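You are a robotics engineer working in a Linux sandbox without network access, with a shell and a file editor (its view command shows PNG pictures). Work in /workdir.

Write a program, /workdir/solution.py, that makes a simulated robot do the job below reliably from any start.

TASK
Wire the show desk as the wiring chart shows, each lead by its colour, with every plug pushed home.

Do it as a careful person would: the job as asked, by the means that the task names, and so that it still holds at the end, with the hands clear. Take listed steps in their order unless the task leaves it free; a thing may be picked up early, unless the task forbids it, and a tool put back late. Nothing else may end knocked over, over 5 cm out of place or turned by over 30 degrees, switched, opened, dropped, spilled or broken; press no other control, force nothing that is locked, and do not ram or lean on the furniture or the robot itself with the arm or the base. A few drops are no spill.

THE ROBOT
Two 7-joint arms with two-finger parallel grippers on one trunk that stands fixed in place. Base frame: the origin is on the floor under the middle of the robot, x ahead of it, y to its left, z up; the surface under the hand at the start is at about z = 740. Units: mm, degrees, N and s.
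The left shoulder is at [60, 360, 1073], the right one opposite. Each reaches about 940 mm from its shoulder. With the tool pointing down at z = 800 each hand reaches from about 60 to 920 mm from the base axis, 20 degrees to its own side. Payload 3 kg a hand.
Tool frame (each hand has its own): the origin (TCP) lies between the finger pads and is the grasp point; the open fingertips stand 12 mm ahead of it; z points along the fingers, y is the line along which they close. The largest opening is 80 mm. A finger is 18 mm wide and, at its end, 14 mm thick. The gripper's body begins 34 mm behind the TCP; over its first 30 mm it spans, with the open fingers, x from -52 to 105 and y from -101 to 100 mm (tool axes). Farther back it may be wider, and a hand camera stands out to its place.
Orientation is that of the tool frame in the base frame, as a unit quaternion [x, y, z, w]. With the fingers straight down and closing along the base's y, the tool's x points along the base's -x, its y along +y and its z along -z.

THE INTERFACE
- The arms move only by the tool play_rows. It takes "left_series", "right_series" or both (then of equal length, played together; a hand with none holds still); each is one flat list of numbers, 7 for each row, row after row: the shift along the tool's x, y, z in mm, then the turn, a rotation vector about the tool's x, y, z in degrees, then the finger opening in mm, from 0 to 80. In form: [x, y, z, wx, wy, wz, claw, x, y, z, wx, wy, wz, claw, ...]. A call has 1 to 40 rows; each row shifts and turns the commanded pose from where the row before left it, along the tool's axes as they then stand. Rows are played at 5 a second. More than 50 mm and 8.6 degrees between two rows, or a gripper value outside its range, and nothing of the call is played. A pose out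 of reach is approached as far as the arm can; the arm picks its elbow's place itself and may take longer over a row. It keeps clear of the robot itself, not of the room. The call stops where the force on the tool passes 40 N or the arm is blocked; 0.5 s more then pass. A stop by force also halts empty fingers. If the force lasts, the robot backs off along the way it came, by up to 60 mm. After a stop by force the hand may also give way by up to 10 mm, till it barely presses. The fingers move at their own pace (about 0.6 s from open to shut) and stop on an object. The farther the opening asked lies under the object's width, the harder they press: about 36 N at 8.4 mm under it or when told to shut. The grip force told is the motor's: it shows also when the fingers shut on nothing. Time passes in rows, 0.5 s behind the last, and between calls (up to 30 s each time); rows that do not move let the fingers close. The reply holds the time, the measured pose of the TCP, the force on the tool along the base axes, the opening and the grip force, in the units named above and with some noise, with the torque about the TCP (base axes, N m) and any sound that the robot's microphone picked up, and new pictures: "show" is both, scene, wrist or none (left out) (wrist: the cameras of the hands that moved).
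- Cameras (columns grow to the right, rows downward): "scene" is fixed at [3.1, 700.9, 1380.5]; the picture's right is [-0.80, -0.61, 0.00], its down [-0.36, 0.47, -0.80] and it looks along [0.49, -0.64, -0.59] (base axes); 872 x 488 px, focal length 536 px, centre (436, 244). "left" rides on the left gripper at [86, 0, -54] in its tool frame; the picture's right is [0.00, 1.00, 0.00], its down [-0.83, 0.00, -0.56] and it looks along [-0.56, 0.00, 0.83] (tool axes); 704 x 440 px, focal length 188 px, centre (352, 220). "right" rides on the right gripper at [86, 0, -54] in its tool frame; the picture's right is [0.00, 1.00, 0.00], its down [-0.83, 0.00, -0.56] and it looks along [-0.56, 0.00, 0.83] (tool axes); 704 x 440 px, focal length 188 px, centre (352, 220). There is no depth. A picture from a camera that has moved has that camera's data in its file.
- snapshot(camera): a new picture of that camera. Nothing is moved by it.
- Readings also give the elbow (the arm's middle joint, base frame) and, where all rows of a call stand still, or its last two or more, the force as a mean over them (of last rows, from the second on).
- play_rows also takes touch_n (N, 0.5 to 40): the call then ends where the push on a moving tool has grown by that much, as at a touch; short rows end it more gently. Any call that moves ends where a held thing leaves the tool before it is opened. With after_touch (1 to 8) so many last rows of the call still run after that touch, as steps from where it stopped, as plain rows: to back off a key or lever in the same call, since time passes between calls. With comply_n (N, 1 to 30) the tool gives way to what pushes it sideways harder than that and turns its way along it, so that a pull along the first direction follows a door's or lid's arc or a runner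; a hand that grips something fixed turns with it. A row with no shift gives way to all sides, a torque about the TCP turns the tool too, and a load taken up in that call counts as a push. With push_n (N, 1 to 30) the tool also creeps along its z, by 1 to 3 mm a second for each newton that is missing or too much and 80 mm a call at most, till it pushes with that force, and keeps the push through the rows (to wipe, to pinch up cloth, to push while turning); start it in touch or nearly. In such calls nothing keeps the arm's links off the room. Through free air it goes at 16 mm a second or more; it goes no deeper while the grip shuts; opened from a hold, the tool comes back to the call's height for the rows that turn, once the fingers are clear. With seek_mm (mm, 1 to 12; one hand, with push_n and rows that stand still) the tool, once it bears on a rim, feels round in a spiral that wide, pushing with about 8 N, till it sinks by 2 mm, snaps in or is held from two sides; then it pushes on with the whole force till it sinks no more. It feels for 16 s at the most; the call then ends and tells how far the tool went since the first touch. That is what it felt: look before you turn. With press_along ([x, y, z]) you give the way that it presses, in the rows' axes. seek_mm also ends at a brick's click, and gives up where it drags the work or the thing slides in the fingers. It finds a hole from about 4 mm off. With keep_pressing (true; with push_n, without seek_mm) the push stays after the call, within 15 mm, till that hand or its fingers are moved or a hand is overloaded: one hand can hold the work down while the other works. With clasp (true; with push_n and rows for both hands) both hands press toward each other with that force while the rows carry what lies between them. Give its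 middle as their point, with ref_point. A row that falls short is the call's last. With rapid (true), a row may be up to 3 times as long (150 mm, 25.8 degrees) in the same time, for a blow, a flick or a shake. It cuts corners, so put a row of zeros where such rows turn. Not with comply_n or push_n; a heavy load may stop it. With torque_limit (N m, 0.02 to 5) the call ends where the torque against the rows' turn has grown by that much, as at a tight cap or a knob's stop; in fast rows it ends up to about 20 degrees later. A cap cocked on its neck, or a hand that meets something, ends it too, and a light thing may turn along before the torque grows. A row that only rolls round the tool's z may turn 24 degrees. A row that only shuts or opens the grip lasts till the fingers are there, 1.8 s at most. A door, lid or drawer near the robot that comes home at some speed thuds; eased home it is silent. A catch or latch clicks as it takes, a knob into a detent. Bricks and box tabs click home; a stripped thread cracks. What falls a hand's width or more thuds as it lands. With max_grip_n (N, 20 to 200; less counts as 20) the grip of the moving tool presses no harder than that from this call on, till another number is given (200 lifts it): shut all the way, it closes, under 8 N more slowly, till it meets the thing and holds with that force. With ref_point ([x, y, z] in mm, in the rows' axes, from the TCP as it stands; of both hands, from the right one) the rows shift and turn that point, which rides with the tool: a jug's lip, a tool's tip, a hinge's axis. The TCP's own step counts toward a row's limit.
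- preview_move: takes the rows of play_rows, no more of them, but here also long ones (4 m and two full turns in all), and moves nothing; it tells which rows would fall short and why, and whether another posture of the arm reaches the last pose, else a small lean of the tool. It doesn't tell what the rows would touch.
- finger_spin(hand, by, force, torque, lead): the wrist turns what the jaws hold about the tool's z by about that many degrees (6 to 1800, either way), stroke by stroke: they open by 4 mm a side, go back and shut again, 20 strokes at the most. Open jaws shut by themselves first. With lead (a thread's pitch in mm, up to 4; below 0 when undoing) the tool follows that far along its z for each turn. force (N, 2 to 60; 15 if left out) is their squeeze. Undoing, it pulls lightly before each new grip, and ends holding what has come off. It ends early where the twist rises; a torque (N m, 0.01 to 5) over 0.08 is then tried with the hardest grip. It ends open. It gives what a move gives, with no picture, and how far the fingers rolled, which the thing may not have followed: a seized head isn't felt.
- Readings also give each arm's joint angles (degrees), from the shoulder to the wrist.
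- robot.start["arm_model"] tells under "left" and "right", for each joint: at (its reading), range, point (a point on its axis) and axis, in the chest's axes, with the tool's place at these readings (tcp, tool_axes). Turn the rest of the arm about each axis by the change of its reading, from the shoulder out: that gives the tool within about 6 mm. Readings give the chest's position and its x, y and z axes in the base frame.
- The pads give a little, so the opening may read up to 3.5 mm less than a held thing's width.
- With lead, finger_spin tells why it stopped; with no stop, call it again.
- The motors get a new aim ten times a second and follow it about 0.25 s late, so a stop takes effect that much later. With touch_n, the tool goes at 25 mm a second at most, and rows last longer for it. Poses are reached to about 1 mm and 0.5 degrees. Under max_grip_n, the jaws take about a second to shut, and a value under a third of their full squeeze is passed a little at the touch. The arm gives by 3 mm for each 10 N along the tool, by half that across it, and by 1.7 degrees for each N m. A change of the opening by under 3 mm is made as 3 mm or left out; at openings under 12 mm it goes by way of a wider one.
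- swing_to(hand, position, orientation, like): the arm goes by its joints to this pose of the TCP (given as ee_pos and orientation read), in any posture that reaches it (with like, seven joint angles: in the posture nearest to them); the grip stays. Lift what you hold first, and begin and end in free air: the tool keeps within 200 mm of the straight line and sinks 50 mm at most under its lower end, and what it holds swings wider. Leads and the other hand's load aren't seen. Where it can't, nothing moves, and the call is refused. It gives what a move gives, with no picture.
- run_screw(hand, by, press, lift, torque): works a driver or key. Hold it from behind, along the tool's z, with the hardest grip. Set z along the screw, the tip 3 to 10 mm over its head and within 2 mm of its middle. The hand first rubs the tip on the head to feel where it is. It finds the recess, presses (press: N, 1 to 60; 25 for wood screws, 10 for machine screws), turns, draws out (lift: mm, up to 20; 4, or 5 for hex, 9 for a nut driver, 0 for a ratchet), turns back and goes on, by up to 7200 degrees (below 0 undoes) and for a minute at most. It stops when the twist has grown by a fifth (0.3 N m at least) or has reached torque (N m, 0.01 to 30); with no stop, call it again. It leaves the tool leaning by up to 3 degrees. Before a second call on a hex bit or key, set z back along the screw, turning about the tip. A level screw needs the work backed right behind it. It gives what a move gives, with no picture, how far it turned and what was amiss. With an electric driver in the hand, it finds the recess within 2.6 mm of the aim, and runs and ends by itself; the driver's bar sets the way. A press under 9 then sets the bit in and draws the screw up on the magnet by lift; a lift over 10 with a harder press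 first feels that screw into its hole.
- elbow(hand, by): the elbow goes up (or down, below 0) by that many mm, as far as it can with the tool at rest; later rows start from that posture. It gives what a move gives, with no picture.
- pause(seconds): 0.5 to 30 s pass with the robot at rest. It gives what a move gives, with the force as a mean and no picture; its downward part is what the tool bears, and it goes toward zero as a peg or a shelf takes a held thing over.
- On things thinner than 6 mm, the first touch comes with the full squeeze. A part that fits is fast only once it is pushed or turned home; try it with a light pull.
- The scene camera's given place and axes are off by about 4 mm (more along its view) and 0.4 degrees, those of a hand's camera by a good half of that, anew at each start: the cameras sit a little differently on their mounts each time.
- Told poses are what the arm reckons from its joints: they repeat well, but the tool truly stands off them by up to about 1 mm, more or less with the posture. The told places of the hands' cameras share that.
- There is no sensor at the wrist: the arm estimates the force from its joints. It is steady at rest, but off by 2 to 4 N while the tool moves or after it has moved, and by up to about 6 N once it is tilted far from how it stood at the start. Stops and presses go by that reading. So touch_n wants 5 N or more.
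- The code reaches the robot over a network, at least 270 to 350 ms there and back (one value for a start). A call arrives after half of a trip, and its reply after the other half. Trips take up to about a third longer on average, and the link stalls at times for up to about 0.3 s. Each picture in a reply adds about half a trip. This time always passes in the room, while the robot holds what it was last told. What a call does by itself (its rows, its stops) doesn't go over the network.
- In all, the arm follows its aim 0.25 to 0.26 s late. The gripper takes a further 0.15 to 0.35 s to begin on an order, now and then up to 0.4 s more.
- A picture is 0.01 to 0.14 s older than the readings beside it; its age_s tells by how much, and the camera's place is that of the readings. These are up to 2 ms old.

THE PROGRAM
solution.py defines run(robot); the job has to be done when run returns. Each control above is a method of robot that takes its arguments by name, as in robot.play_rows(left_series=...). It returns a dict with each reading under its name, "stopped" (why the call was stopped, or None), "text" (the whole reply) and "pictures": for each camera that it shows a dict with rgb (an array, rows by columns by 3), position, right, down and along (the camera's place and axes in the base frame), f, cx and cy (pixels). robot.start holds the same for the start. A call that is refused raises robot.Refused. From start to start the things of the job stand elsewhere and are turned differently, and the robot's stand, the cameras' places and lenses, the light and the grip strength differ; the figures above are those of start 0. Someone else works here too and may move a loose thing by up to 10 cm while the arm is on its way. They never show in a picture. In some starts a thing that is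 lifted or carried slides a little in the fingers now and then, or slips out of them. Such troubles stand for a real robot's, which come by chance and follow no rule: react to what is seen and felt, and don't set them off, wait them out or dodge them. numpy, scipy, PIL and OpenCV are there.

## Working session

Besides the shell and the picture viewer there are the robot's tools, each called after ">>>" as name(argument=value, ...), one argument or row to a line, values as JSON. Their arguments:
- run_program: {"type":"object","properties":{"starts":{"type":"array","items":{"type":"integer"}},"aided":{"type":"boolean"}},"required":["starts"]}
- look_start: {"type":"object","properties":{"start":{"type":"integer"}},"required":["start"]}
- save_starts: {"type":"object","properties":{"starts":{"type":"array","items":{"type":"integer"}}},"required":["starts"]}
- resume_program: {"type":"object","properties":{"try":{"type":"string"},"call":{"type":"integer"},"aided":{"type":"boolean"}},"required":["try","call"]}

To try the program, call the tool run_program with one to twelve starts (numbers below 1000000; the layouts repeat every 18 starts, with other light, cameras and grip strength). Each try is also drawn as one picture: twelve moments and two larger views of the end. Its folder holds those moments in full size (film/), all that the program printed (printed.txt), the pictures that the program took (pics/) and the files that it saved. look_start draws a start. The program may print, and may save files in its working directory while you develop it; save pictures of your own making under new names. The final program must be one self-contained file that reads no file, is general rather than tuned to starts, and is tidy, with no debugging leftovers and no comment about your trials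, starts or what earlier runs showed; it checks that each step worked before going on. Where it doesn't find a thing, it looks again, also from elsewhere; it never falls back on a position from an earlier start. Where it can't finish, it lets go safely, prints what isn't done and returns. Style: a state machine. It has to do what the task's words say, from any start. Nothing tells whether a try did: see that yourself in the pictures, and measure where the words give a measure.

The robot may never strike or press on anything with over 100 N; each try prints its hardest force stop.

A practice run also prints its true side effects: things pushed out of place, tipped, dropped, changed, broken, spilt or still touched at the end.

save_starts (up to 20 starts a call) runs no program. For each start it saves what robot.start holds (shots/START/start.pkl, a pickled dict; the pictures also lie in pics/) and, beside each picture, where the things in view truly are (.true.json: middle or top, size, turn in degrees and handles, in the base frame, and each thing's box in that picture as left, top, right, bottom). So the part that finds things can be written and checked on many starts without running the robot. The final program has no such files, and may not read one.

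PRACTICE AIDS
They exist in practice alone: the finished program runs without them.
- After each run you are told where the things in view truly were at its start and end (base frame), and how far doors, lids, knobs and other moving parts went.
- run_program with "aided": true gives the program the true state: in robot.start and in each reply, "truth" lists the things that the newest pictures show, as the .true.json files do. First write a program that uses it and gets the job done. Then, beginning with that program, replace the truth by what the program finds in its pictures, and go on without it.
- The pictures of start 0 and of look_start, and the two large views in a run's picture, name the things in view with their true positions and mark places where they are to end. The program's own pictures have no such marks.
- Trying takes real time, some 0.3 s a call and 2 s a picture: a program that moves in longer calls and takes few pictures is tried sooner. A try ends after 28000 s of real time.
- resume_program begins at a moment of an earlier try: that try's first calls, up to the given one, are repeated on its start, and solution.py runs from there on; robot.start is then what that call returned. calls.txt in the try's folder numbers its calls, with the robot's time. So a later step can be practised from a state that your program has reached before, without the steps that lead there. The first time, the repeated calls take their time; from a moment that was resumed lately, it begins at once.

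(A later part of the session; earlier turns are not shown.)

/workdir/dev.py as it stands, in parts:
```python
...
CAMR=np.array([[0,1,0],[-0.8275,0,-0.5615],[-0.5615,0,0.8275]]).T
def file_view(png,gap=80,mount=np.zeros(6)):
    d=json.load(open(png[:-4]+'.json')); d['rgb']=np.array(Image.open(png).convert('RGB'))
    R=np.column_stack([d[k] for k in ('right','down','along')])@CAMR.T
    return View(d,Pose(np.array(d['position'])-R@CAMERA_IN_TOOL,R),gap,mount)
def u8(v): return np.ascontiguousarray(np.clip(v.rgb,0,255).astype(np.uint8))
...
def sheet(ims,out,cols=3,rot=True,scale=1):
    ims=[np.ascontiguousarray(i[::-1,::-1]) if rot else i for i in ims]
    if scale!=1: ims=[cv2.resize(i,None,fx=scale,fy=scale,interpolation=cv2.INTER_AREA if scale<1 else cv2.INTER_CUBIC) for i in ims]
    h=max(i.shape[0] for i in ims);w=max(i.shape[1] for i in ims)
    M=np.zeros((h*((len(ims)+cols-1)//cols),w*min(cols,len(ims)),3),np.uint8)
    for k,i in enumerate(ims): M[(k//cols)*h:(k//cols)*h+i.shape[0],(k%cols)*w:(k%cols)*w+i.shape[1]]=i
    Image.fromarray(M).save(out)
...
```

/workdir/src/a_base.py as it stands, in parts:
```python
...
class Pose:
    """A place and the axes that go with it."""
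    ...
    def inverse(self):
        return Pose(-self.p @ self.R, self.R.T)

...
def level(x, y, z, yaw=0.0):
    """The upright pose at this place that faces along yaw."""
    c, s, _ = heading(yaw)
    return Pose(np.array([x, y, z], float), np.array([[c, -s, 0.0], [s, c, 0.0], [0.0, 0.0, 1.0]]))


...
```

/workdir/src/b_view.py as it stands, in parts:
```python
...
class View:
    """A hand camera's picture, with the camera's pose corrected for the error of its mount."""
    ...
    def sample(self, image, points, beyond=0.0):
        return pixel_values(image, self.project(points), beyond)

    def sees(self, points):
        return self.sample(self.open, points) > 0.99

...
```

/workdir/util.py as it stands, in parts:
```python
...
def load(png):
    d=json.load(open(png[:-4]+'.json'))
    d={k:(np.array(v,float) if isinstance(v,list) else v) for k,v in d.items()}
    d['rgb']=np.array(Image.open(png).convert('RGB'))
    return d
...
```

>>> run_program(
  starts=[30000,40072,40098,40025,40024,40059,40010,40001,40003,40005,40013,40017],
  aided=true,
)

```text
start 30000: the program ran to its end; ended at 92 s after 45 calls; force stops 0; side effects: none; picture: runs/048_start30000/film.png
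truly, at the start (base frame, mm): yellow lead middle [410.0, 52.0, 743.0]; yellow plug middle [527.0, 103.0, 746.0], turned -80.0 degrees; yellow plug middle [537.0, 44.0, 746.0], turned -80.0 degrees; green lead middle [433.0, 206.0, 743.0]; green plug middle [560.0, 231.0, 747.0], turned -92.0 degrees; green plug middle [558.0, 171.0, 747.0], turned -92.0 degrees; red lead middle [512.0, -8.0, 743.0]; red plug middle [641.0, 16.0, 747.0], turned -93.0 degrees; red plug middle [638.0, -44.0, 747.0], turned -92.0 degrees; orange lead middle [408.0, -290.0, 743.0]; orange plug middle [513.0, -217.0, 745.0], turned -69.0 degrees; orange plug middle [535.0, -273.0, 745.0], turned -70.0 degrees; black lead middle [443.0, -123.0, 743.0]; black plug middle [566.0, -85.0, 746.0], turned -86.0 degrees; black plug middle [570.0, -145.0, 746.0], turned -86.0 degrees; blue lead middle [401.0, -348.0, 743.0]
truly, at the end (base frame, mm): yellow lead middle [410.0, 52.0, 743.0]; yellow plug middle [527.0, 103.0, 746.0], turned -80.0 degrees; yellow plug middle [537.0, 44.0, 746.0], turned -80.0 degrees; green lead middle [433.0, 206.0, 743.0]; green plug middle [560.0, 231.0, 747.0], turned -92.0 degrees; green plug middle [558.0, 171.0, 747.0], turned -92.0 degrees; red lead middle [512.0, -8.0, 743.0]; red plug middle [641.0, 16.0, 747.0], turned -93.0 degrees; red plug middle [638.0, -44.0, 747.0], turned -92.0 degrees; orange lead middle [408.0, -290.0, 743.0]; orange plug middle [513.0, -217.0, 745.0], turned -69.0 degrees; orange plug middle [535.0, -273.0, 745.0], turned -70.0 degrees; black lead middle [443.0, -123.0, 743.0]; black plug middle [566.0, -85.0, 746.0], turned -86.0 degrees; black plug middle [570.0, -145.0, 746.0], turned -86.0 degrees; blue lead middle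 [401.0, -348.0, 743.0]
left: ['Ym', 'Yd', 'Gm', 'Gd', 'Rm', 'Rd', 'Om', 'Od', 'Km', 'Kd', 'Bm', 'Bd']

start 40072: the program ran to its end; ended at 95 s after 49 calls; force stops 0; side effects: none; picture: runs/048_start40072/film.png
truly, at the start (base frame, mm): yellow lead middle [534.0, 148.0, 743.0]; yellow plug middle [657.0, 113.0, 746.0], turned -119.0 degrees; yellow plug middle [628.0, 61.0, 746.0], turned -119.0 degrees; green lead middle [478.0, 268.0, 743.0]; green plug middle [602.0, 307.0, 747.0], turned -86.0 degrees; green plug middle [606.0, 247.0, 747.0], turned -86.0 degrees; red lead middle [510.0, 20.0, 743.0]; red plug middle [639.0, -6.0, 747.0], turned -115.0 degrees; red plug middle [613.0, -61.0, 747.0], turned -115.0 degrees; orange lead middle [437.0, -325.0, 743.0]; orange plug middle [537.0, -245.0, 745.0], turned -65.0 degrees; orange plug middle [563.0, -299.0, 745.0], turned -65.0 degrees; black lead middle [501.0, -196.0, 743.0]; black plug middle [620.0, -149.0, 746.0], turned -82.0 degrees; black plug middle [629.0, -208.0, 746.0], turned -82.0 degrees; blue lead middle [495.0, -489.0, 743.0]
truly, at the end (base frame, mm): yellow lead middle [534.0, 148.0, 743.0]; yellow plug middle [657.0, 113.0, 746.0], turned -119.0 degrees; yellow plug middle [628.0, 61.0, 746.0], turned -119.0 degrees; green lead middle [478.0, 268.0, 743.0]; green plug middle [602.0, 307.0, 747.0], turned -86.0 degrees; green plug middle [606.0, 247.0, 747.0], turned -86.0 degrees; red lead middle [510.0, 20.0, 743.0]; red plug middle [639.0, -6.0, 747.0], turned -115.0 degrees; red plug middle [613.0, -61.0, 747.0], turned -115.0 degrees; orange lead middle [437.0, -325.0, 743.0]; orange plug middle [537.0, -245.0, 745.0], turned -65.0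 degrees; orange plug middle [563.0, -299.0, 745.0], turned -65.0 degrees; black lead middle [501.0, -196.0, 743.0]; black plug middle [620.0, -149.0, 746.0], turned -82.0 degrees; black plug middle [629.0, -208.0, 746.0], turned -82.0 degrees; blue lead middle [495.0, -489.0, 743.0]
left: ['Ym', 'Yd', 'Gm', 'Gd', 'Rm', 'Rd', 'Om', 'Od', 'Km', 'Kd', 'Bm', 'Bd']

start 40098: the program ran to its end; ended at 100 s after 49 calls; force stops 0; side effects: none; picture: runs/048_start40098/film.png
truly, at the start (base frame, mm): yellow lead middle [410.0, 52.0, 743.0]; yellow plug middle [527.0, 103.0, 746.0], turned -80.0 degrees; yellow plug middle [537.0, 44.0, 746.0], turned -80.0 degrees; green lead middle [433.0, 206.0, 743.0]; green plug middle [560.0, 231.0, 747.0], turned -92.0 degrees; green plug middle [558.0, 171.0, 747.0], turned -92.0 degrees; red lead middle [512.0, -8.0, 743.0]; red plug middle [641.0, 16.0, 747.0], turned -93.0 degrees; red plug middle [638.0, -44.0, 747.0], turned -92.0 degrees; orange lead middle [408.0, -290.0, 743.0]; orange plug middle [513.0, -217.0, 745.0], turned -69.0 degrees; orange plug middle [535.0, -273.0, 745.0], turned -70.0 degrees; black lead middle [443.0, -123.0, 743.0]; black plug middle [566.0, -85.0, 746.0], turned -86.0 degrees; black plug middle [570.0, -145.0, 746.0], turned -86.0 degrees; blue lead middle [401.0, -348.0, 743.0]
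truly, at the end (base frame, mm): yellow lead middle [410.0, 52.0, 743.0]; yellow plug middle [527.0, 103.0, 746.0], turned -80.0 degrees; yellow plug middle [537.0, 44.0, 746.0], turned -80.0 degrees; green lead middle [433.0, 206.0, 743.0]; green plug middle [560.0, 231.0, 747.0], turned -92.0 degrees; green plug middle [558.0, 171.0, 747.0], turned -92.0 degrees; red lead middle [512.0, -8.0, 743.0]; red plug middle [641.0, 16.0, 747.0], turned -93.0 degrees; red plug middle [638.0, -44.0, 747.0], turned -92.0 degrees; orange lead middle [408.0, -290.0, 743.0]; orange plug middle [513.0, -217.0, 745.0], turned -69.0 degrees; orange plug middle [535.0, -273.0, 745.0], turned -70.0 degrees; black lead middle [443.0, -123.0, 743.0]; black plug middle [566.0, -85.0, 746.0], turned -86.0 degrees; black plug middle [570.0, -145.0, 746.0], turned -86.0 degrees; blue lead middle [401.0, -348.0, 743.0]
left: ['Ym', 'Yd', 'Gm', 'Gd', 'Rm', 'Rd', 'Om', 'Od', 'Km', 'Kd', 'Bm', 'Bd']

start 40025: the program ran to its end; ended at 92 s after 45 calls; force stops 0; side effects: none; picture: runs/048_start40025/film.png
truly, at the start (base frame, mm): yellow lead middle [318.0, 252.0, 743.0]; yellow plug middle [441.0, 216.0, 746.0], turned -120.0 degrees; yellow plug middle [411.0, 164.0, 746.0], turned -120.0 degrees; green lead middle [345.0, 355.0, 743.0]; green plug middle [468.0, 397.0, 747.0], turned -85.0 degrees; green plug middle [474.0, 337.0, 747.0], turned -84.0 degrees; red lead middle [340.0, 58.0, 743.0]; red plug middle [468.0, 86.0, 747.0], turned -91.0 degrees; red plug middle [467.0, 26.0, 747.0], turned -91.0 degrees; orange lead middle [355.0, -142.0, 743.0]; orange plug middle [482.0, -152.0, 745.0], turned -107.0 degrees; orange plug middle [464.0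, -209.0, 745.0], turned -109.0 degrees; black lead middle [298.0, -92.0, 744.0]; black plug middle [410.0, -22.0, 746.0], turned -66.0 degrees; black plug middle [414.0, -62.0, 746.0], turned -68.0 degrees; blue lead middle [320.0, -254.0, 743.0]
truly, at the end (base frame, mm): yellow lead middle [318.0, 252.0, 743.0]; yellow plug middle [441.0, 216.0, 746.0], turned -120.0 degrees; yellow plug middle [411.0, 164.0, 746.0], turned -120.0 degrees; green lead middle [345.0, 355.0, 743.0]; green plug middle [468.0, 397.0, 747.0], turned -85.0 degrees; green plug middle [474.0, 337.0, 747.0], turned -84.0 degrees; red lead middle [340.0, 58.0, 743.0]; red plug middle [468.0, 86.0, 747.0], turned -91.0 degrees; red plug middle [467.0, 26.0, 747.0], turned -91.0 degrees; orange lead middle [355.0, -142.0, 743.0]; orange plug middle [482.0, -152.0, 745.0], turned -107.0 degrees; orange plug middle [464.0, -209.0, 745.0], turned -109.0 degrees; black lead middle [298.0, -92.0, 744.0]; black plug middle [410.0, -22.0, 746.0], turned -66.0 degrees; black plug middle [414.0, -62.0, 746.0], turned -68.0 degrees; blue lead middle [320.0, -254.0, 743.0]
left: ['Ym', 'Yd', 'Gm', 'Gd', 'Rm', 'Rd', 'Om', 'Od', 'Km', 'Kd', 'Bm', 'Bd']

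start 40024: the program ran to its end; ended at 92 s after 45 calls; force stops 0; side effects: none; picture: runs/048_start40024/film.png
truly, at the start (base frame, mm): yellow lead middle [474.0, 302.0, 744.0]; yellow plug middle [595.0, 260.0, 746.0], turned -124.0 degrees; yellow plug middle [561.0, 210.0, 746.0], turned -124.0 degrees; green lead middle [482.0, 331.0, 744.0]; green plug middle [595.0, 395.0, 747.0], turned -78.0 degrees; green plug middle [612.0, 336.0, 747.0], turned -74.0 degrees; red lead middle [462.0, 93.0, 743.0]; red plug middle [584.0, 142.0, 747.0], turned -81.0 degrees; red plug middle [593.0, 83.0, 747.0], turned -81.0 degrees; orange lead middle [424.0, -70.0, 743.0]; orange plug middle [546.0, -31.0, 746.0], turned -86.0 degrees; orange plug middle [550.0, -91.0, 745.0], turned -86.0 degrees; black lead middle [526.0, -11.0, 743.0]; black plug middle [646.0, -54.0, 746.0], turned -123.0 degrees; black plug middle [613.0, -104.0, 746.0], turned -123.0 degrees; blue lead middle [521.0, -209.0, 743.0]
truly, at the end (base frame, mm): yellow lead middle [474.0, 302.0, 744.0]; yellow plug middle [595.0, 260.0, 746.0], turned -124.0 degrees; yellow plug middle [561.0, 210.0, 746.0], turned -124.0 degrees; green lead middle [482.0, 331.0, 744.0]; green plug middle [595.0, 395.0, 747.0], turned -78.0 degrees; green plug middle [612.0, 336.0, 747.0], turned -74.0 degrees; red lead middle [462.0, 93.0, 743.0]; red plug middle [584.0, 142.0, 747.0], turned -81.0 degrees; red plug middle [593.0, 83.0, 747.0], turned -81.0 degrees; orange lead middle [424.0, -70.0, 743.0]; orange plug middle [546.0, -31.0, 746.0], turned -86.0 degrees; orange plug middle [550.0, -91.0, 745.0], turned -86.0 degrees; black lead middle [526.0, -11.0, 743.0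]; black plug middle [646.0, -54.0, 746.0], turned -123.0 degrees; black plug middle [613.0, -104.0, 746.0], turned -123.0 degrees; blue lead middle [521.0, -209.0, 743.0]
left: ['Ym', 'Yd', 'Gm', 'Gd', 'Rm', 'Rd', 'Om', 'Od', 'Km', 'Kd', 'Bm', 'Bd']

start 40059: the program ran to its end; ended at 90 s after 45 calls; force stops 0; side effects: none; picture: runs/048_start40059/film.png
truly, at the start (base frame, mm): yellow lead middle [396.0, 241.0, 743.0]; yellow plug middle [517.0, 281.0, 746.0], turned -85.0 degrees; yellow plug middle [522.0, 222.0, 746.0], turned -85.0 degrees; green lead middle [389.0, 365.0, 743.0]; green plug middle [518.0, 383.0, 747.0], turned -95.0 degrees; green plug middle [512.0, 323.0, 747.0], turned -95.0 degrees; red lead middle [456.0, 119.0, 743.0]; red plug middle [584.0, 148.0, 747.0], turned -91.0 degrees; red plug middle [583.0, 87.0, 747.0], turned -90.0 degrees; orange lead middle [381.0, -75.0, 743.0]; orange plug middle [507.0, -49.0, 745.0], turned -92.0 degrees; orange plug middle [505.0, -109.0, 745.0], turned -92.0 degrees; black lead middle [468.0, 2.0, 743.0]; black plug middle [595.0, 4.0, 746.0], turned -100.0 degrees; black plug middle [585.0, -56.0, 746.0], turned -100.0 degrees; blue lead middle [420.0, -260.0, 743.0]
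truly, at the end (base frame, mm): yellow lead middle [396.0, 241.0, 743.0]; yellow plug middle [517.0, 281.0, 746.0], turned -85.0 degrees; yellow plug middle [522.0, 222.0, 746.0], turned -85.0 degrees; green lead middle [389.0, 365.0, 743.0]; green plug middle [518.0, 383.0, 747.0], turned -95.0 degrees; green plug middle [512.0, 323.0, 747.0], turned -95.0 degrees; red lead middle [456.0, 119.0, 743.0]; red plug middle [584.0, 148.0, 747.0], turned -91.0 degrees; red plug middle [583.0, 87.0, 747.0], turned -90.0 degrees; orange lead middle [381.0, -75.0, 743.0]; orange plug middle [507.0, -49.0, 745.0], turned -92.0 degrees; orange plug middle [505.0, -109.0, 745.0], turned -92.0 degrees; black lead middle [468.0, 2.0, 743.0]; black plug middle [595.0, 4.0, 746.0], turned -100.0 degrees; black plug middle [585.0, -56.0, 746.0], turned -100.0 degrees; blue lead middle [420.0, -260.0, 743.0]
left: ['Ym', 'Yd', 'Gm', 'Gd', 'Rm', 'Rd', 'Om', 'Od', 'Km', 'Kd', 'Bm', 'Bd']

start 40010: the program ran to its end; ended at 88 s after 45 calls; force stops 0; side effects: none; picture: runs/048_start40010/film.png
truly, at the start (base frame, mm): yellow lead middle [483.0, -16.0, 744.0]; yellow plug middle [561.0, 86.0, 746.0], turned -53.0 degrees; yellow plug middle [598.0, 38.0, 746.0], turned -51.0 degrees; green lead middle [424.0, 160.0, 743.0]; green plug middle [548.0, 201.0, 747.0], turned -85.0 degrees; green plug middle [553.0, 142.0, 747.0], turned -85.0 degrees; red lead middle [429.0, -48.0, 745.0]; red plug middle [560.0, -25.0, 747.0], turned -91.0 degrees; red plug middle [554.0, -85.0, 747.0], turned -98.0 degrees; orange lead middle [428.0, -335.0, 743.0]; orange plug middle [553.0, -312.0, 745.0], turned -93.0 degrees; orange plug middle [550.0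, -371.0, 745.0], turned -93.0 degrees; black lead middle [418.0, -190.0, 743.0]; black plug middle [541.0, -151.0, 746.0], turned -86.0 degrees; black plug middle [545.0, -211.0, 746.0], turned -86.0 degrees; blue lead middle [349.0, -347.0, 743.0]
truly, at the end (base frame, mm): yellow lead middle [483.0, -16.0, 744.0]; yellow plug middle [561.0, 86.0, 746.0], turned -53.0 degrees; yellow plug middle [598.0, 38.0, 746.0], turned -51.0 degrees; green lead middle [424.0, 160.0, 743.0]; green plug middle [548.0, 201.0, 747.0], turned -85.0 degrees; green plug middle [553.0, 142.0, 747.0], turned -85.0 degrees; red lead middle [429.0, -48.0, 745.0]; red plug middle [560.0, -25.0, 747.0], turned -91.0 degrees; red plug middle [554.0, -85.0, 747.0], turned -98.0 degrees; orange lead middle [428.0, -335.0, 743.0]; orange plug middle [553.0, -312.0, 745.0], turned -93.0 degrees; orange plug middle [550.0, -371.0, 745.0], turned -93.0 degrees; black lead middle [418.0, -190.0, 743.0]; black plug middle [541.0, -151.0, 746.0], turned -86.0 degrees; black plug middle [545.0, -211.0, 746.0], turned -86.0 degrees; blue lead middle [349.0, -347.0, 743.0]
left: ['Ym', 'Yd', 'Gm', 'Gd', 'Rm', 'Rd', 'Om', 'Od', 'Km', 'Kd', 'Bm', 'Bd']

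start 40001: the program ran to its end; ended at 97 s after 45 calls; force stops 0; side effects: none; picture: runs/048_start40001/film.png
truly, at the start (base frame, mm): yellow lead middle [332.0, 117.0, 744.0]; yellow plug middle [440.0, 187.0, 746.0], turned -70.0 degrees; yellow plug middle [458.0, 131.0, 746.0], turned -75.0 degrees; green lead middle [422.0, 337.0, 743.0]; green plug middle [548.0, 367.0, 747.0], turned -90.0 degrees; green plug middle [548.0, 307.0, 747.0], turned -90.0 degrees; red lead middle [352.0, 69.0, 745.0]; red plug middle [481.0, 54.0, 747.0], turned -105.0 degrees; red plug middle [467.0, 9.0, 747.0], turned -105.0 degrees; orange lead middle [371.0, -157.0, 743.0]; orange plug middle [498.0, -168.0, 745.0], turned -108.0 degrees; orange plug middle [479.0, -225.0, 745.0], turned -108.0 degrees; black lead middle [371.0, -33.0, 743.0]; black plug middle [499.0, -44.0, 746.0], turned -109.0 degrees; black plug middle [479.0, -101.0, 746.0], turned -109.0 degrees; blue lead middle [409.0, -342.0, 743.0]
truly, at the end (base frame, mm): yellow lead middle [332.0, 117.0, 744.0]; yellow plug middle [440.0, 187.0, 746.0], turned -70.0 degrees; yellow plug middle [458.0, 131.0, 746.0], turned -75.0 degrees; green lead middle [422.0, 337.0, 743.0]; green plug middle [548.0, 367.0, 747.0], turned -90.0 degrees; green plug middle [548.0, 307.0, 747.0], turned -90.0 degrees; red lead middle [352.0, 69.0, 745.0]; red plug middle [481.0, 54.0, 747.0], turned -105.0 degrees; red plug middle [467.0, 9.0, 747.0], turned -105.0 degrees; orange lead middle [371.0, -157.0, 743.0]; orange plug middle [498.0, -168.0, 745.0], turned -108.0 degrees; orange plug middle [479.0, -225.0, 745.0], turned -108.0 degrees; black lead middle [371.0, -33.0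, 743.0]; black plug middle [499.0, -44.0, 746.0], turned -109.0 degrees; black plug middle [479.0, -101.0, 746.0], turned -109.0 degrees; blue lead middle [409.0, -342.0, 743.0]
left: ['Ym', 'Yd', 'Gm', 'Gd', 'Rm', 'Rd', 'Om', 'Od', 'Km', 'Kd', 'Bm', 'Bd']

start 40003: the program ran to its end; ended at 88 s after 45 calls; force stops 0; side effects: none; picture: runs/048_start40003/film.png
truly, at the start (base frame, mm): yellow lead middle [354.0, 236.0, 744.0]; yellow plug middle [483.0, 223.0, 746.0], turned -103.0 degrees; yellow plug middle [460.0, 171.0, 746.0], turned -107.0 degrees; green lead middle [357.0, 303.0, 744.0]; green plug middle [462.0, 377.0, 747.0], turned -67.0 degrees; green plug middle [487.0, 322.0, 747.0], turned -70.0 degrees; red lead middle [343.0, 112.0, 745.0]; red plug middle [463.0, 147.0, 749.0], turned 115.0 degrees; red plug middle [466.0, 95.0, 747.0], turned 76.0 degrees; orange lead middle [388.0, -136.0, 743.0]; orange plug middle [515.0, -145.0, 745.0], turned -108.0 degrees; orange plug middle [497.0, -202.0, 745.0], turned -108.0 degrees; black lead middle [419.0, -2.0, 743.0]; black plug middle [547.0, -6.0, 746.0], turned -106.0 degrees; black plug middle [532.0, -64.0, 746.0], turned -106.0 degrees; blue lead middle [380.0, -233.0, 743.0]
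truly, at the end (base frame, mm): yellow lead middle [354.0, 236.0, 744.0]; yellow plug middle [483.0, 223.0, 746.0], turned -103.0 degrees; yellow plug middle [460.0, 171.0, 746.0], turned -107.0 degrees; green lead middle [357.0, 303.0, 744.0]; green plug middle [462.0, 377.0, 747.0], turned -67.0 degrees; green plug middle [487.0, 322.0, 747.0], turned -70.0 degrees; red lead middle [343.0, 112.0, 745.0]; red plug middle [463.0, 147.0, 749.0], turned 115.0 degrees; red plug middle [466.0, 95.0, 747.0], turned 76.0 degrees; orange lead middle [388.0, -136.0, 743.0]; orange plug middle [515.0, -145.0, 745.0], turned -108.0 degrees; orange plug middle [497.0, -202.0, 745.0], turned -108.0 degrees; black lead middle [419.0, -2.0, 743.0]; black plug middle [547.0, -6.0, 746.0], turned -106.0 degrees; black plug middle [532.0, -64.0, 746.0], turned -106.0 degrees; blue lead middle [380.0, -233.0, 743.0]
left: ['Ym', 'Yd', 'Gm', 'Gd', 'Rm', 'Rd', 'Om', 'Od', 'Km', 'Kd', 'Bm', 'Bd']

start 40005: the program ran to its end; ended at 90 s after 45 calls; force stops 0; side effects: none; picture: runs/048_start40005/film.png
truly, at the start (base frame, mm): yellow lead middle [396.0, 242.0, 743.0]; yellow plug middle [517.0, 282.0, 746.0], turned -85.0 degrees; yellow plug middle [522.0, 222.0, 746.0], turned -85.0 degrees; green lead middle [389.0, 365.0, 743.0]; green plug middle [518.0, 383.0, 747.0], turned -95.0 degrees; green plug middle [512.0, 323.0, 747.0], turned -95.0 degrees; red lead middle [456.0, 119.0, 743.0]; red plug middle [584.0, 148.0, 747.0], turned -91.0 degrees; red plug middle [583.0, 88.0, 747.0], turned -90.0 degrees; orange lead middle [382.0, -75.0, 743.0]; orange plug middle [507.0, -49.0, 745.0], turned -92.0 degrees; orange plug middle [505.0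, -109.0, 745.0], turned -92.0 degrees; black lead middle [468.0, 2.0, 743.0]; black plug middle [595.0, 4.0, 746.0], turned -100.0 degrees; black plug middle [585.0, -55.0, 746.0], turned -100.0 degrees; blue lead middle [420.0, -260.0, 743.0]
truly, at the end (base frame, mm): yellow lead middle [396.0, 242.0, 743.0]; yellow plug middle [517.0, 282.0, 746.0], turned -85.0 degrees; yellow plug middle [522.0, 222.0, 746.0], turned -85.0 degrees; green lead middle [389.0, 365.0, 743.0]; green plug middle [518.0, 383.0, 747.0], turned -95.0 degrees; green plug middle [512.0, 323.0, 747.0], turned -95.0 degrees; red lead middle [456.0, 119.0, 743.0]; red plug middle [584.0, 148.0, 747.0], turned -91.0 degrees; red plug middle [583.0, 88.0, 747.0], turned -90.0 degrees; orange lead middle [382.0, -75.0, 743.0]; orange plug middle [507.0, -49.0, 745.0], turned -92.0 degrees; orange plug middle [505.0, -109.0, 745.0], turned -92.0 degrees; black lead middle [468.0, 2.0, 743.0]; black plug middle [595.0, 4.0, 746.0], turned -100.0 degrees; black plug middle [585.0, -55.0, 746.0], turned -100.0 degrees; blue lead middle [420.0, -260.0, 743.0]
left: ['Ym', 'Yd', 'Gm', 'Gd', 'Rm', 'Rd', 'Om', 'Od', 'Km', 'Kd', 'Bm', 'Bd']

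start 40013: the program ran to its end; ended at 96 s after 45 calls; force stops 0; side effects: none; picture: runs/048_start40013/film.png
truly, at the start (base frame, mm): yellow lead middle [294.0, 192.0, 744.0]; yellow plug middle [415.0, 150.0, 746.0], turned -123.0 degrees; yellow plug middle [383.0, 100.0, 746.0], turned -123.0 degrees; green lead middle [352.0, 262.0, 743.0]; green plug middle [467.0, 327.0, 747.0], turned -72.0 degrees; green plug middle [481.0, 269.0, 747.0], turned -73.0 degrees; red lead middle [359.0, 48.0, 743.0]; red plug middle [480.0, 104.0, 747.0], turned -86.0 degrees; red plug middle [484.0, 44.0, 747.0], turned -86.0 degrees; orange lead middle [358.0, -197.0, 743.0]; orange plug middle [485.0, -212.0, 745.0], turned -110.0 degrees; orange plug middle [464.0, -268.0, 745.0], turned -110.0 degrees; black lead middle [348.0, -101.0, 743.0]; black plug middle [471.0, -66.0, 746.0], turned -88.0 degrees; black plug middle [473.0, -126.0, 746.0], turned -88.0 degrees; blue lead middle [339.0, -409.0, 743.0]
truly, at the end (base frame, mm): yellow lead middle [294.0, 192.0, 744.0]; yellow plug middle [415.0, 150.0, 746.0], turned -123.0 degrees; yellow plug middle [383.0, 100.0, 746.0], turned -123.0 degrees; green lead middle [352.0, 262.0, 743.0]; green plug middle [467.0, 327.0, 747.0], turned -72.0 degrees; green plug middle [481.0, 269.0, 747.0], turned -73.0 degrees; red lead middle [359.0, 48.0, 743.0]; red plug middle [480.0, 104.0, 747.0], turned -86.0 degrees; red plug middle [484.0, 44.0, 747.0], turned -86.0 degrees; orange lead middle [358.0, -197.0, 743.0]; orange plug middle [485.0, -212.0, 745.0], turned -110.0 degrees; orange plug middle [464.0, -268.0, 745.0], turned -110.0 degrees; black lead middle [348.0, -101.0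, 743.0]; black plug middle [471.0, -66.0, 746.0], turned -88.0 degrees; black plug middle [473.0, -126.0, 746.0], turned -88.0 degrees; blue lead middle [339.0, -409.0, 743.0]
left: ['Ym', 'Yd', 'Gm', 'Gd', 'Rm', 'Rd', 'Om', 'Od', 'Km', 'Kd', 'Bm', 'Bd']

start 40017: the program ran to its end; ended at 93 s after 45 calls; force stops 0; side effects: none; picture: runs/048_start40017/film.png
truly, at the start (base frame, mm): yellow lead middle [349.0, 195.0, 743.0]; yellow plug middle [477.0, 200.0, 746.0], turned -101.0 degrees; yellow plug middle [465.0, 141.0, 746.0], turned -101.0 degrees; green lead middle [285.0, 316.0, 743.0]; green plug middle [414.0, 303.0, 747.0], turned -109.0 degrees; green plug middle [395.0, 247.0, 747.0], turned -109.0 degrees; red lead middle [314.0, 76.0, 743.0]; red plug middle [446.0, 76.0, 747.0], turned -104.0 degrees; red plug middle [432.0, 17.0, 747.0], turned -103.0 degrees; orange lead middle [340.0, -218.0, 743.0]; orange plug middle [453.0, -159.0, 745.0], turned -76.0 degrees; orange plug middle [468.0, -217.0, 745.0], turned -76.0 degrees; black lead middle [349.0, -66.0, 743.0]; black plug middle [470.0, -23.0, 746.0], turned -84.0 degrees; black plug middle [477.0, -82.0, 746.0], turned -84.0 degrees; blue lead middle [337.0, -419.0, 743.0]
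truly, at the end (base frame, mm): yellow lead middle [349.0, 195.0, 743.0]; yellow plug middle [477.0, 200.0, 746.0], turned -101.0 degrees; yellow plug middle [465.0, 141.0, 746.0], turned -101.0 degrees; green lead middle [285.0, 316.0, 743.0]; green plug middle [414.0, 303.0, 747.0], turned -109.0 degrees; green plug middle [395.0, 247.0, 747.0], turned -109.0 degrees; red lead middle [314.0, 76.0, 743.0]; red plug middle [446.0, 76.0, 747.0], turned -104.0 degrees; red plug middle [432.0, 17.0, 747.0], turned -103.0 degrees; orange lead middle [340.0, -218.0, 743.0]; orange plug middle [453.0, -159.0, 745.0], turned -76.0 degrees; orange plug middle [468.0, -217.0, 745.0], turned -76.0 degrees; black lead middle [349.0, -66.0, 743.0]; black plug middle [470.0, -23.0, 746.0], turned -84.0 degrees; black plug middle [477.0, -82.0, 746.0], turned -84.0 degrees; blue lead middle [337.0, -419.0, 743.0]
left: ['Ym', 'Yd', 'Gm', 'Gd', 'Rm', 'Rd', 'Om', 'Od', 'Km', 'Kd', 'Bm', 'Bd']
```

```bash
cd /workdir; for d in runs/048_*; do echo "$d $(grep find_sockets $d/log.txt | sed -E 's/\[ ?-?[0-9.]+( +-?[0-9.]+){5} ?\]//g' | cut -c1-220) chart:$(grep find_chart $d/log.txt | cut -d' ' -f3- | md5sum | cut -c1-4) surveys:$(grep -c ' survey v' $d/log.txt) q:$(grep -c '?' $d/log.txt) short:$(grep -c '!' $d/log.txt)"; done; grep -h "find_chart\|!" runs/048_start40098/log.txt; ls runs/040_start1008/pics | tail -8; ls runs/040_start1008/film
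```

```text
runs/048_start30000 6.7 find_chart {'yellow': (1, 0), 'green': (2, 1), 'red': (3, 2), 'orange': (4, 3), 'black': (5, 4), 'blue': (7, 5)} -> find_sockets
62.9 find_sockets [694.6 -94.  740. ] -0.03  [694.8 -94.  740. ] -0.01  Ym133.7 Yd390.9 Gm95.7 Gd344.8 Rm57.7 Rd253.8 Om20.3 Od-170.8 Km-17.7 Kd-260.7 Bm-93.8 Bd-350.7 -> survey chart:76ba surveys:2 q:0 short:0
runs/048_start40001 7.5 find_chart {'yellow': (1, 0), 'green': (2, 1), 'red': (3, 2), 'orange': (4, 3), 'black': (5, 4), 'blue': (7, 5)} -> find_sockets
66.2 find_sockets [594.8 -48.  740. ] 0.03  [595. -48. 740.] -0.05  Ym137.5 Yd394.3 Gm99.5 Gd348.5 Rm61.4 Rd257.5 Om23.8 Od-167.0 Km-14.2 Kd-257.2 Bm-89.9 Bd-346.9 -> survey chart:76ba surveys:2 q:0 short:0
runs/048_start40003 7.2 find_chart {'yellow': (1, 0), 'green': (2, 1), 'red': (3, 2), 'orange': (4, 3), 'black': (5, 4), 'blue': (7, 5)} -> find_sockets
61.6 find_sockets [594.9   6.  740. ] -0.11  [594.3   6.  740. ] 0.32  Ym131.7 Yd389.0 Gm93.8 Gd343.1 Rm55.6 Rd252.0 Om20.3 Od-170.7 Km-17.6 Kd-261.0 Bm-93.7 Bd-351.5 -> survey chart:76ba surveys:2 q:0 short:0
runs/048_start40005 6.5 find_chart {'yellow': (1, 0), 'green': (2, 1), 'red': (3, 2), 'orange': (4, 3), 'black': (5, 4), 'blue': (7, 5)} -> find_sockets
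65.0 find_sockets [645.  54. 740.] 0.01  [644.8  54.  740. ] 0.04  Ym136.2 Yd393.3 Gm98.1 Gd347.3 Rm60.1 Rd256.3 Om22.5 Od-168.4 Km-15.4 Kd-258.5 Bm-91.3 Bd-348.6 -> survey chart:76ba surveys:2 q:0 short:0
runs/048_start40010 6.2 find_chart {'yellow': (1, 0), 'green': (2, 1), 'red': (3, 2), 'orange': (4, 3), 'black': (5, 4), 'blue': (7, 5)} -> find_sockets
60.2 find_sockets [ 645.2 -144.   740. ] 0.01  [ 644.1 -144.   740. ] -0.04  Ym134.0 Yd391.1 Gm95.9 Gd345.2 Rm57.9 Rd254.1 Om20.1 Od-171.2 Km-18.0 Kd-261.2 Bm-94.2 Bd-351.1 -> survey chart:76ba surveys:2 q:0 short:0
runs/048_start40013 6.1 find_chart {'yellow': (1, 0), 'green': (2, 1), 'red': (3, 2), 'orange': (4, 3), 'black': (5, 4), 'blue': (7, 5)} -> find_sockets
67.1 find_sockets [544.4 -46.  740. ] 0.06  [543.8 -46.  740. ] 0.11  Ym136.0 Yd392.7 Gm98.0 Gd346.8 Rm60.0 Rd256.0 Om21.9 Od-169.0 Km-16.0 Kd-258.9 Bm-92.0 Bd-348.8 -> survey chart:76ba surveys:2 q:0 short:0
runs/048_start40017 6.1 find_chart {'yellow': (1, 0), 'green': (2, 1), 'red': (3, 2), 'orange': (4, 3), 'black': (5, 4), 'blue': (7, 5)} -> find_sockets
65.9 find_sockets [544.5 -44.  740. ] 0.10  [544.6 -44.  740. ] 0.12  Ym133.7 Yd390.1 Gm95.7 Gd344.1 Rm57.8 Rd253.4 Om21.3 Od-169.5 Km-16.6 Kd-259.7 Bm-92.5 Bd-349.7 -> survey chart:76ba surveys:2 q:0 short:0
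runs/048_start40024 6.6 find_chart {'yellow': (1, 0), 'green': (2, 1), 'red': (3, 2), 'orange': (4, 3), 'black': (5, 4), 'blue': (7, 5)} -> find_sockets
63.6 find_sockets [694.3  10.  740. ] -0.07  [694.4  10.  740. ] -0.06  Ym129.3 Yd386.3 Gm91.3 Gd340.4 Rm53.5 Rd249.4 Om16.6 Od-174.2 Km-21.4 Kd-264.3 Bm-97.2 Bd-354.1 -> survey chart:76ba surveys:2 q:0 short:0
runs/048_start40025 6.6 find_chart {'yellow': (1, 0), 'green': (2, 1), 'red': (3, 2), 'orange': (4, 3), 'black': (5, 4), 'blue': (7, 5)} -> find_sockets
65.6 find_sockets [545.5   2.  740. ] 0.04  [544.4   2.  740. ] -0.02  Ym138.6 Yd395.2 Gm100.6 Gd349.3 Rm62.6 Rd258.4 Om23.0 Od-167.9 Km-14.9 Kd-257.6 Bm-91.0 Bd-347.5 -> survey chart:76ba surveys:2 q:0 short:0
runs/048_start40059 6.2 find_chart {'yellow': (1, 0), 'green': (2, 1), 'red': (3, 2), 'orange': (4, 3), 'black': (5, 4), 'blue': (7, 5)} -> find_sockets
64.8 find_sockets [644.3  56.  740. ] -0.07  [643.9  56.  740. ] 0.14  Ym133.8 Yd390.9 Gm95.9 Gd344.8 Rm57.9 Rd253.8 Om20.8 Od-169.8 Km-17.0 Kd-260.0 Bm-92.8 Bd-350.1 -> survey chart:76ba surveys:2 q:0 short:0
runs/048_start40072 13.6 find_chart {'yellow': (1, 0), 'green': (2, 1), 'red': (3, 2), 'orange': (4, 3), 'black': (5, 4), 'blue': (7, 5)} -> find_sockets
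68.5 find_sockets [694. -94. 740.] -0.02  [694.8 -94.  740. ] -0.07  Ym134.0 Yd391.2 Gm96.1 Gd345.2 Rm58.1 Rd254.1 Om19.7 Od-171.2 Km-18.3 Kd-261.3 Bm-94.1 Bd-351.0 -> survey chart:76ba surveys:2 q:0 short:0
runs/048_start40098 15.7 find_chart {'yellow': (1, 0), 'green': (2, 1), 'red': (3, 2), 'orange': (4, 3), 'black': (5, 4), 'blue': (7, 5)} -> find_sockets
72.8 find_sockets [695.4 -92.  740. ] 0.21  [693.4 -92.  740. ] 0.05  Ym133.4 Yd389.8 Gm95.4 Gd344.0 Rm57.4 Rd253.2 Om18.2 Od-172.3 Km-19.7 Kd-262.3 Bm-95.5 Bd-351.9 -> survey chart:76ba surveys:2 q:0 short:0
0 find_desk -> find_chart
15.7 find_chart {'yellow': (1, 0), 'green': (2, 1), 'red': (3, 2), 'orange': (4, 3), 'black': (5, 4), 'blue': (7, 5)} -> find_sockets
361_right.json
361_right.png
364_left.json
364_left.png
366_left.json
366_left.png
368_left.json
368_left.png
00_0s.png
01_26s.png
02_63s.png
03_88s.png
04_120s.png
05_151s.png
06_222s.png
07_281s.png
08_354s.png
09_438s.png
10_603s.png
11_694s.png
```

```bash
cd /workdir && grep -H "at \[ *-\?[0-9.]* *4[4-9][0-9]\." runs/*/log.txt | cut -c1-150 | head; cat > endpics.py <<'EOF'
from dev import *
n=sys.argv[1]; TRUE={0:(545,0),1:(595,-47),2:(595,-47),3:(545,-47),4:(695,-96),5:(595,-47),6:(645,54),7:(595,3),8:(595,-96),9:(645,54),10:(695,3),11:(545,3),12:(695,-96),13:(595,-146),14:(645,-146),15:(645,-96),16:(695,-47),17:(545,-47)}
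ims=[]
for d in sorted(glob.glob(f'runs/{n}_*')):
    s=int(d.split('start')[1]); F=level(*TRUE[s%18],740); V=[]
    for h in ('left','right'):
        for f in sorted(glob.glob(f'{d}/pics/*_{h}.png'),key=lambda f:int(os.path.basename(f).split('_')[0]))[-3:]:
            j=json.load(open(f[:-4]+'.json')); j['rgb']=np.array(Image.open(f).convert('RGB'))
            R=np.column_stack([j[k] for k in ('right','down','along')])@CAMR.T
            V.append(View(j,F,F.inverse()@Pose(np.array(j['position'])-R@[86,0,-54],R),80,np.zeros(6)))
    sc=1.0
    xs=np.arange(12,-215,-1/sc);ys=np.arange(450,-420,-1/sc)
    P=np.stack(np.broadcast_arrays(xs[:,None],ys,36.),-1)
    best=np.zeros(P.shape,np.float32);bd=np.full(P.shape[:2],1e9)
    for v in V:
        dd=np.abs((P-v.camera.p)[...,1])+1e4*~v.sees(P); k=dd<bd
        best[k]=v.sample(v.rgb,P)[k]*140/np.median(v.grey[v.open]); bd[k]=dd[k]
    im=np.ascontiguousarray(np.clip(best,0,255).astype(np.uint8)); cv2.putText(im,str(s),(5,215),0,.7,(255,255,0),2); ims.append(im)
sheet(ims,'v/a.png',cols=2,rot=False)
EOF
python3 endpics.py 040
```

```text
runs/005_start0/log.txt:42.3 choose blue device try1 at [ 462.7 -342.1  746. ] yaw 27 m 1.00 -> pick
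runs/005_start0/log.txt:52.8 pick blue device try1 at [ 463.2 -341.2  745.8] yaw 27 m 0.96 tcp [ 460.9 -342.6  754.9] yaw 27.3 tilt 8.1 gap 20.0 F [ 1
runs/005_start0/log.txt:227.4 choose red mixer try1 at [457.1  56.  747.5] yaw -7 m 1.00 -> pick
runs/005_start0/log.txt:237.3 pick red mixer try1 at [456.6  56.6 747.5] yaw -7 m 1.00 tcp [453.9  57.2 754.1] yaw -6.5 tilt 7.7 gap 13.6 F [ 1.  -1.5
runs/005_start0/log.txt:259.4 choose yellow mixer try1 at [468.1 191.5 746. ] yaw -4 m 1.00 -> pick
runs/005_start0/log.txt:269.4 pick yellow mixer try1 at [468.4 191.8 745.9] yaw -5 m 1.00 tcp [465.5 192.4 754.2] yaw -4.5 tilt 8.3 gap 20.0 F [ 0.  -
runs/005_start0/log.txt:288.0 choose green device try1 at [462.8 411.4 747. ] yaw -15 m 1.00 -> pick
runs/005_start0/log.txt:298.4 pick green device try1 at [462.6 411.3 746.9] yaw -15 m 1.00 tcp [460.4 412.3 754.2] yaw -14.8 tilt 8.1 gap 15.2 F [-0.3
runs/005_start0/log.txt:316.4 choose red device try1 at [484.6 128.8 747.5] yaw 8 m 1.00 -> pick
runs/005_start0/log.txt:326.7 pick red device try1 at [485.  129.  747.5] yaw 8 m 1.00 tcp [482.3 128.9 754.1] yaw 8.3 tilt 7.9 gap 13.8 F [ 0.6 -1.1 
```

View /workdir/v/a.png

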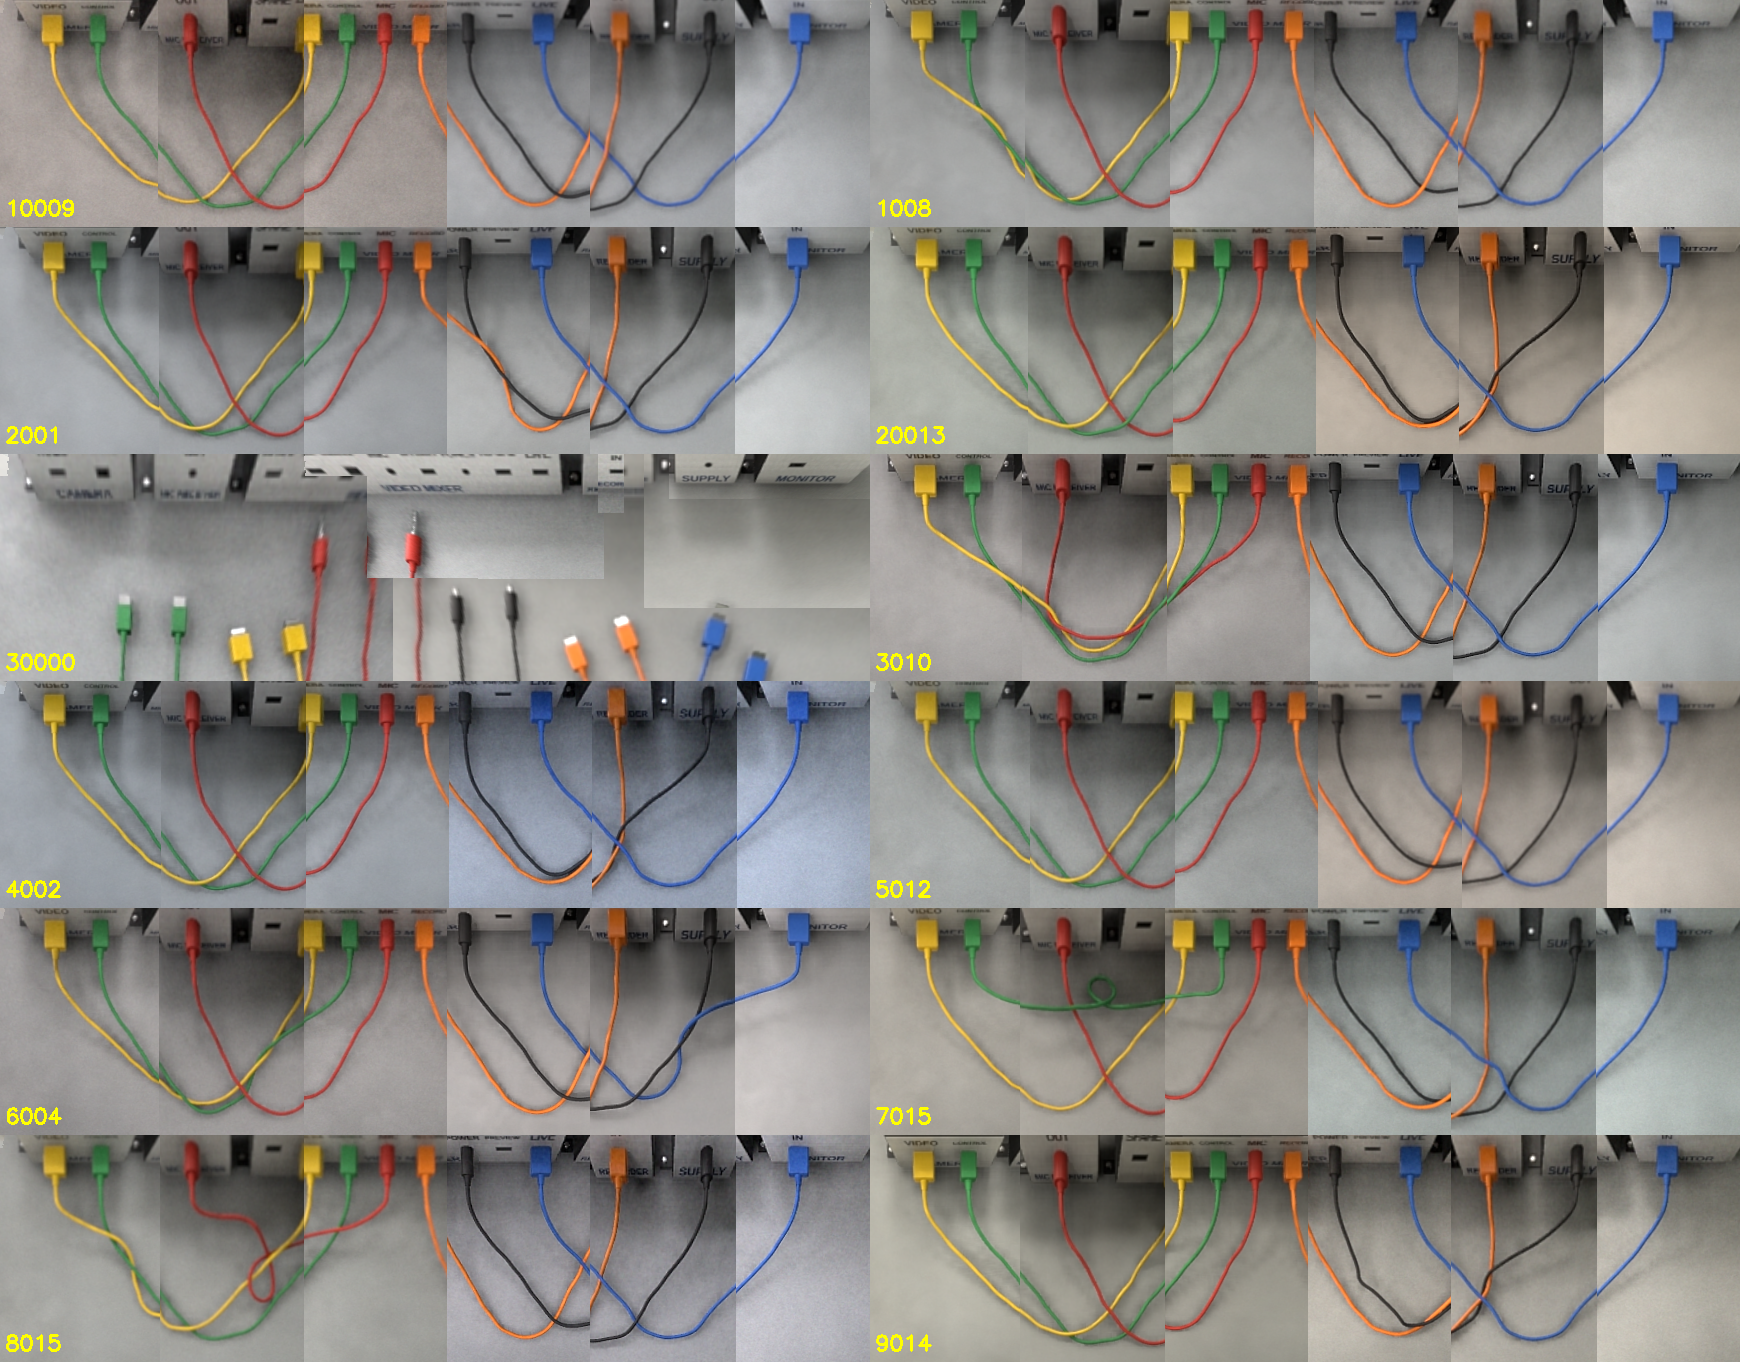

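>>> save_starts(
  starts=[50008,50026,50044,50062,50080,50016,50034,50052,50070,50088,50014,50032,50020,50038,50004,50007,50015,50021,50022,50025],
)

```text
shots/50008: start.pkl, pics/000_scene.true.json, pics/000_right.true.json, pics/000_left.true.json
shots/50026: start.pkl, pics/000_scene.true.json, pics/000_right.true.json, pics/000_left.true.json
shots/50044: start.pkl, pics/000_scene.true.json, pics/000_right.true.json, pics/000_left.true.json
shots/50062: start.pkl, pics/000_scene.true.json, pics/000_right.true.json, pics/000_left.true.json
shots/50080: start.pkl, pics/000_scene.true.json, pics/000_right.true.json, pics/000_left.true.json
shots/50016: start.pkl, pics/000_scene.true.json, pics/000_right.true.json, pics/000_left.true.json
shots/50034: start.pkl, pics/000_scene.true.json, pics/000_right.true.json, pics/000_left.true.json
shots/50052: start.pkl, pics/000_scene.true.json, pics/000_right.true.json, pics/000_left.true.json
shots/50070: start.pkl, pics/000_scene.true.json, pics/000_right.true.json, pics/000_left.true.json
shots/50088: start.pkl, pics/000_scene.true.json, pics/000_right.true.json, pics/000_left.true.json
shots/50014: start.pkl, pics/000_scene.true.json, pics/000_right.true.json, pics/000_left.true.json
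shots/50032: start.pkl, pics/000_scene.true.json, pics/000_right.true.json, pics/000_left.true.json
shots/50020: start.pkl, pics/000_scene.true.json, pics/000_right.true.json, pics/000_left.true.json
shots/50038: start.pkl, pics/000_scene.true.json, pics/000_right.true.json, pics/000_left.true.json
shots/50004: start.pkl, pics/000_scene.true.json, pics/000_right.true.json, pics/000_left.true.json
shots/50007: start.pkl, pics/000_scene.true.json, pics/000_right.true.json, pics/000_left.true.json
shots/50015: start.pkl, pics/000_scene.true.json, pics/000_right.true.json, pics/000_left.true.json
shots/50021: start.pkl, pics/000_scene.true.json, pics/000_right.true.json, pics/000_left.true.json
shots/50022: start.pkl, pics/000_scene.true.json, pics/000_right.true.json, pics/000_left.true.json
shots/50025: start.pkl, pics/000_scene.true.json, pics/000_right.true.json, pics/000_left.true.json
```

>>> save_starts(
  starts=[50098,50116,50134,50106,50124,50142,50050,50068,50056,50074,50033,50039,50040,50043,50051,50057,50018,50036,50017,50035],
)

```text
shots/50098: start.pkl, pics/000_scene.true.json, pics/000_right.true.json, pics/000_left.true.json
shots/50116: start.pkl, pics/000_scene.true.json, pics/000_right.true.json, pics/000_left.true.json
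shots/50134: start.pkl, pics/000_scene.true.json, pics/000_right.true.json, pics/000_left.true.json
shots/50106: start.pkl, pics/000_scene.true.json, pics/000_right.true.json, pics/000_left.true.json
shots/50124: start.pkl, pics/000_scene.true.json, pics/000_right.true.json, pics/000_left.true.json
shots/50142: start.pkl, pics/000_scene.true.json, pics/000_right.true.json, pics/000_left.true.json
shots/50050: start.pkl, pics/000_scene.true.json, pics/000_right.true.json, pics/000_left.true.json
shots/50068: start.pkl, pics/000_scene.true.json, pics/000_right.true.json, pics/000_left.true.json
shots/50056: start.pkl, pics/000_scene.true.json, pics/000_right.true.json, pics/000_left.true.json
shots/50074: start.pkl, pics/000_scene.true.json, pics/000_right.true.json, pics/000_left.true.json
shots/50033: start.pkl, pics/000_scene.true.json, pics/000_right.true.json, pics/000_left.true.json
shots/50039: start.pkl, pics/000_scene.true.json, pics/000_right.true.json, pics/000_left.true.json
shots/50040: start.pkl, pics/000_scene.true.json, pics/000_right.true.json, pics/000_left.true.json
shots/50043: start.pkl, pics/000_scene.true.json, pics/000_right.true.json, pics/000_left.true.json
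shots/50051: start.pkl, pics/000_scene.true.json, pics/000_right.true.json, pics/000_left.true.json
shots/50057: start.pkl, pics/000_scene.true.json, pics/000_right.true.json, pics/000_left.true.json
shots/50018: start.pkl, pics/000_scene.true.json, pics/000_right.true.json, pics/000_left.true.json
shots/50036: start.pkl, pics/000_scene.true.json, pics/000_right.true.json, pics/000_left.true.json
shots/50017: start.pkl, pics/000_scene.true.json, pics/000_right.true.json, pics/000_left.true.json
shots/50035: start.pkl, pics/000_scene.true.json, pics/000_right.true.json, pics/000_left.true.json
```

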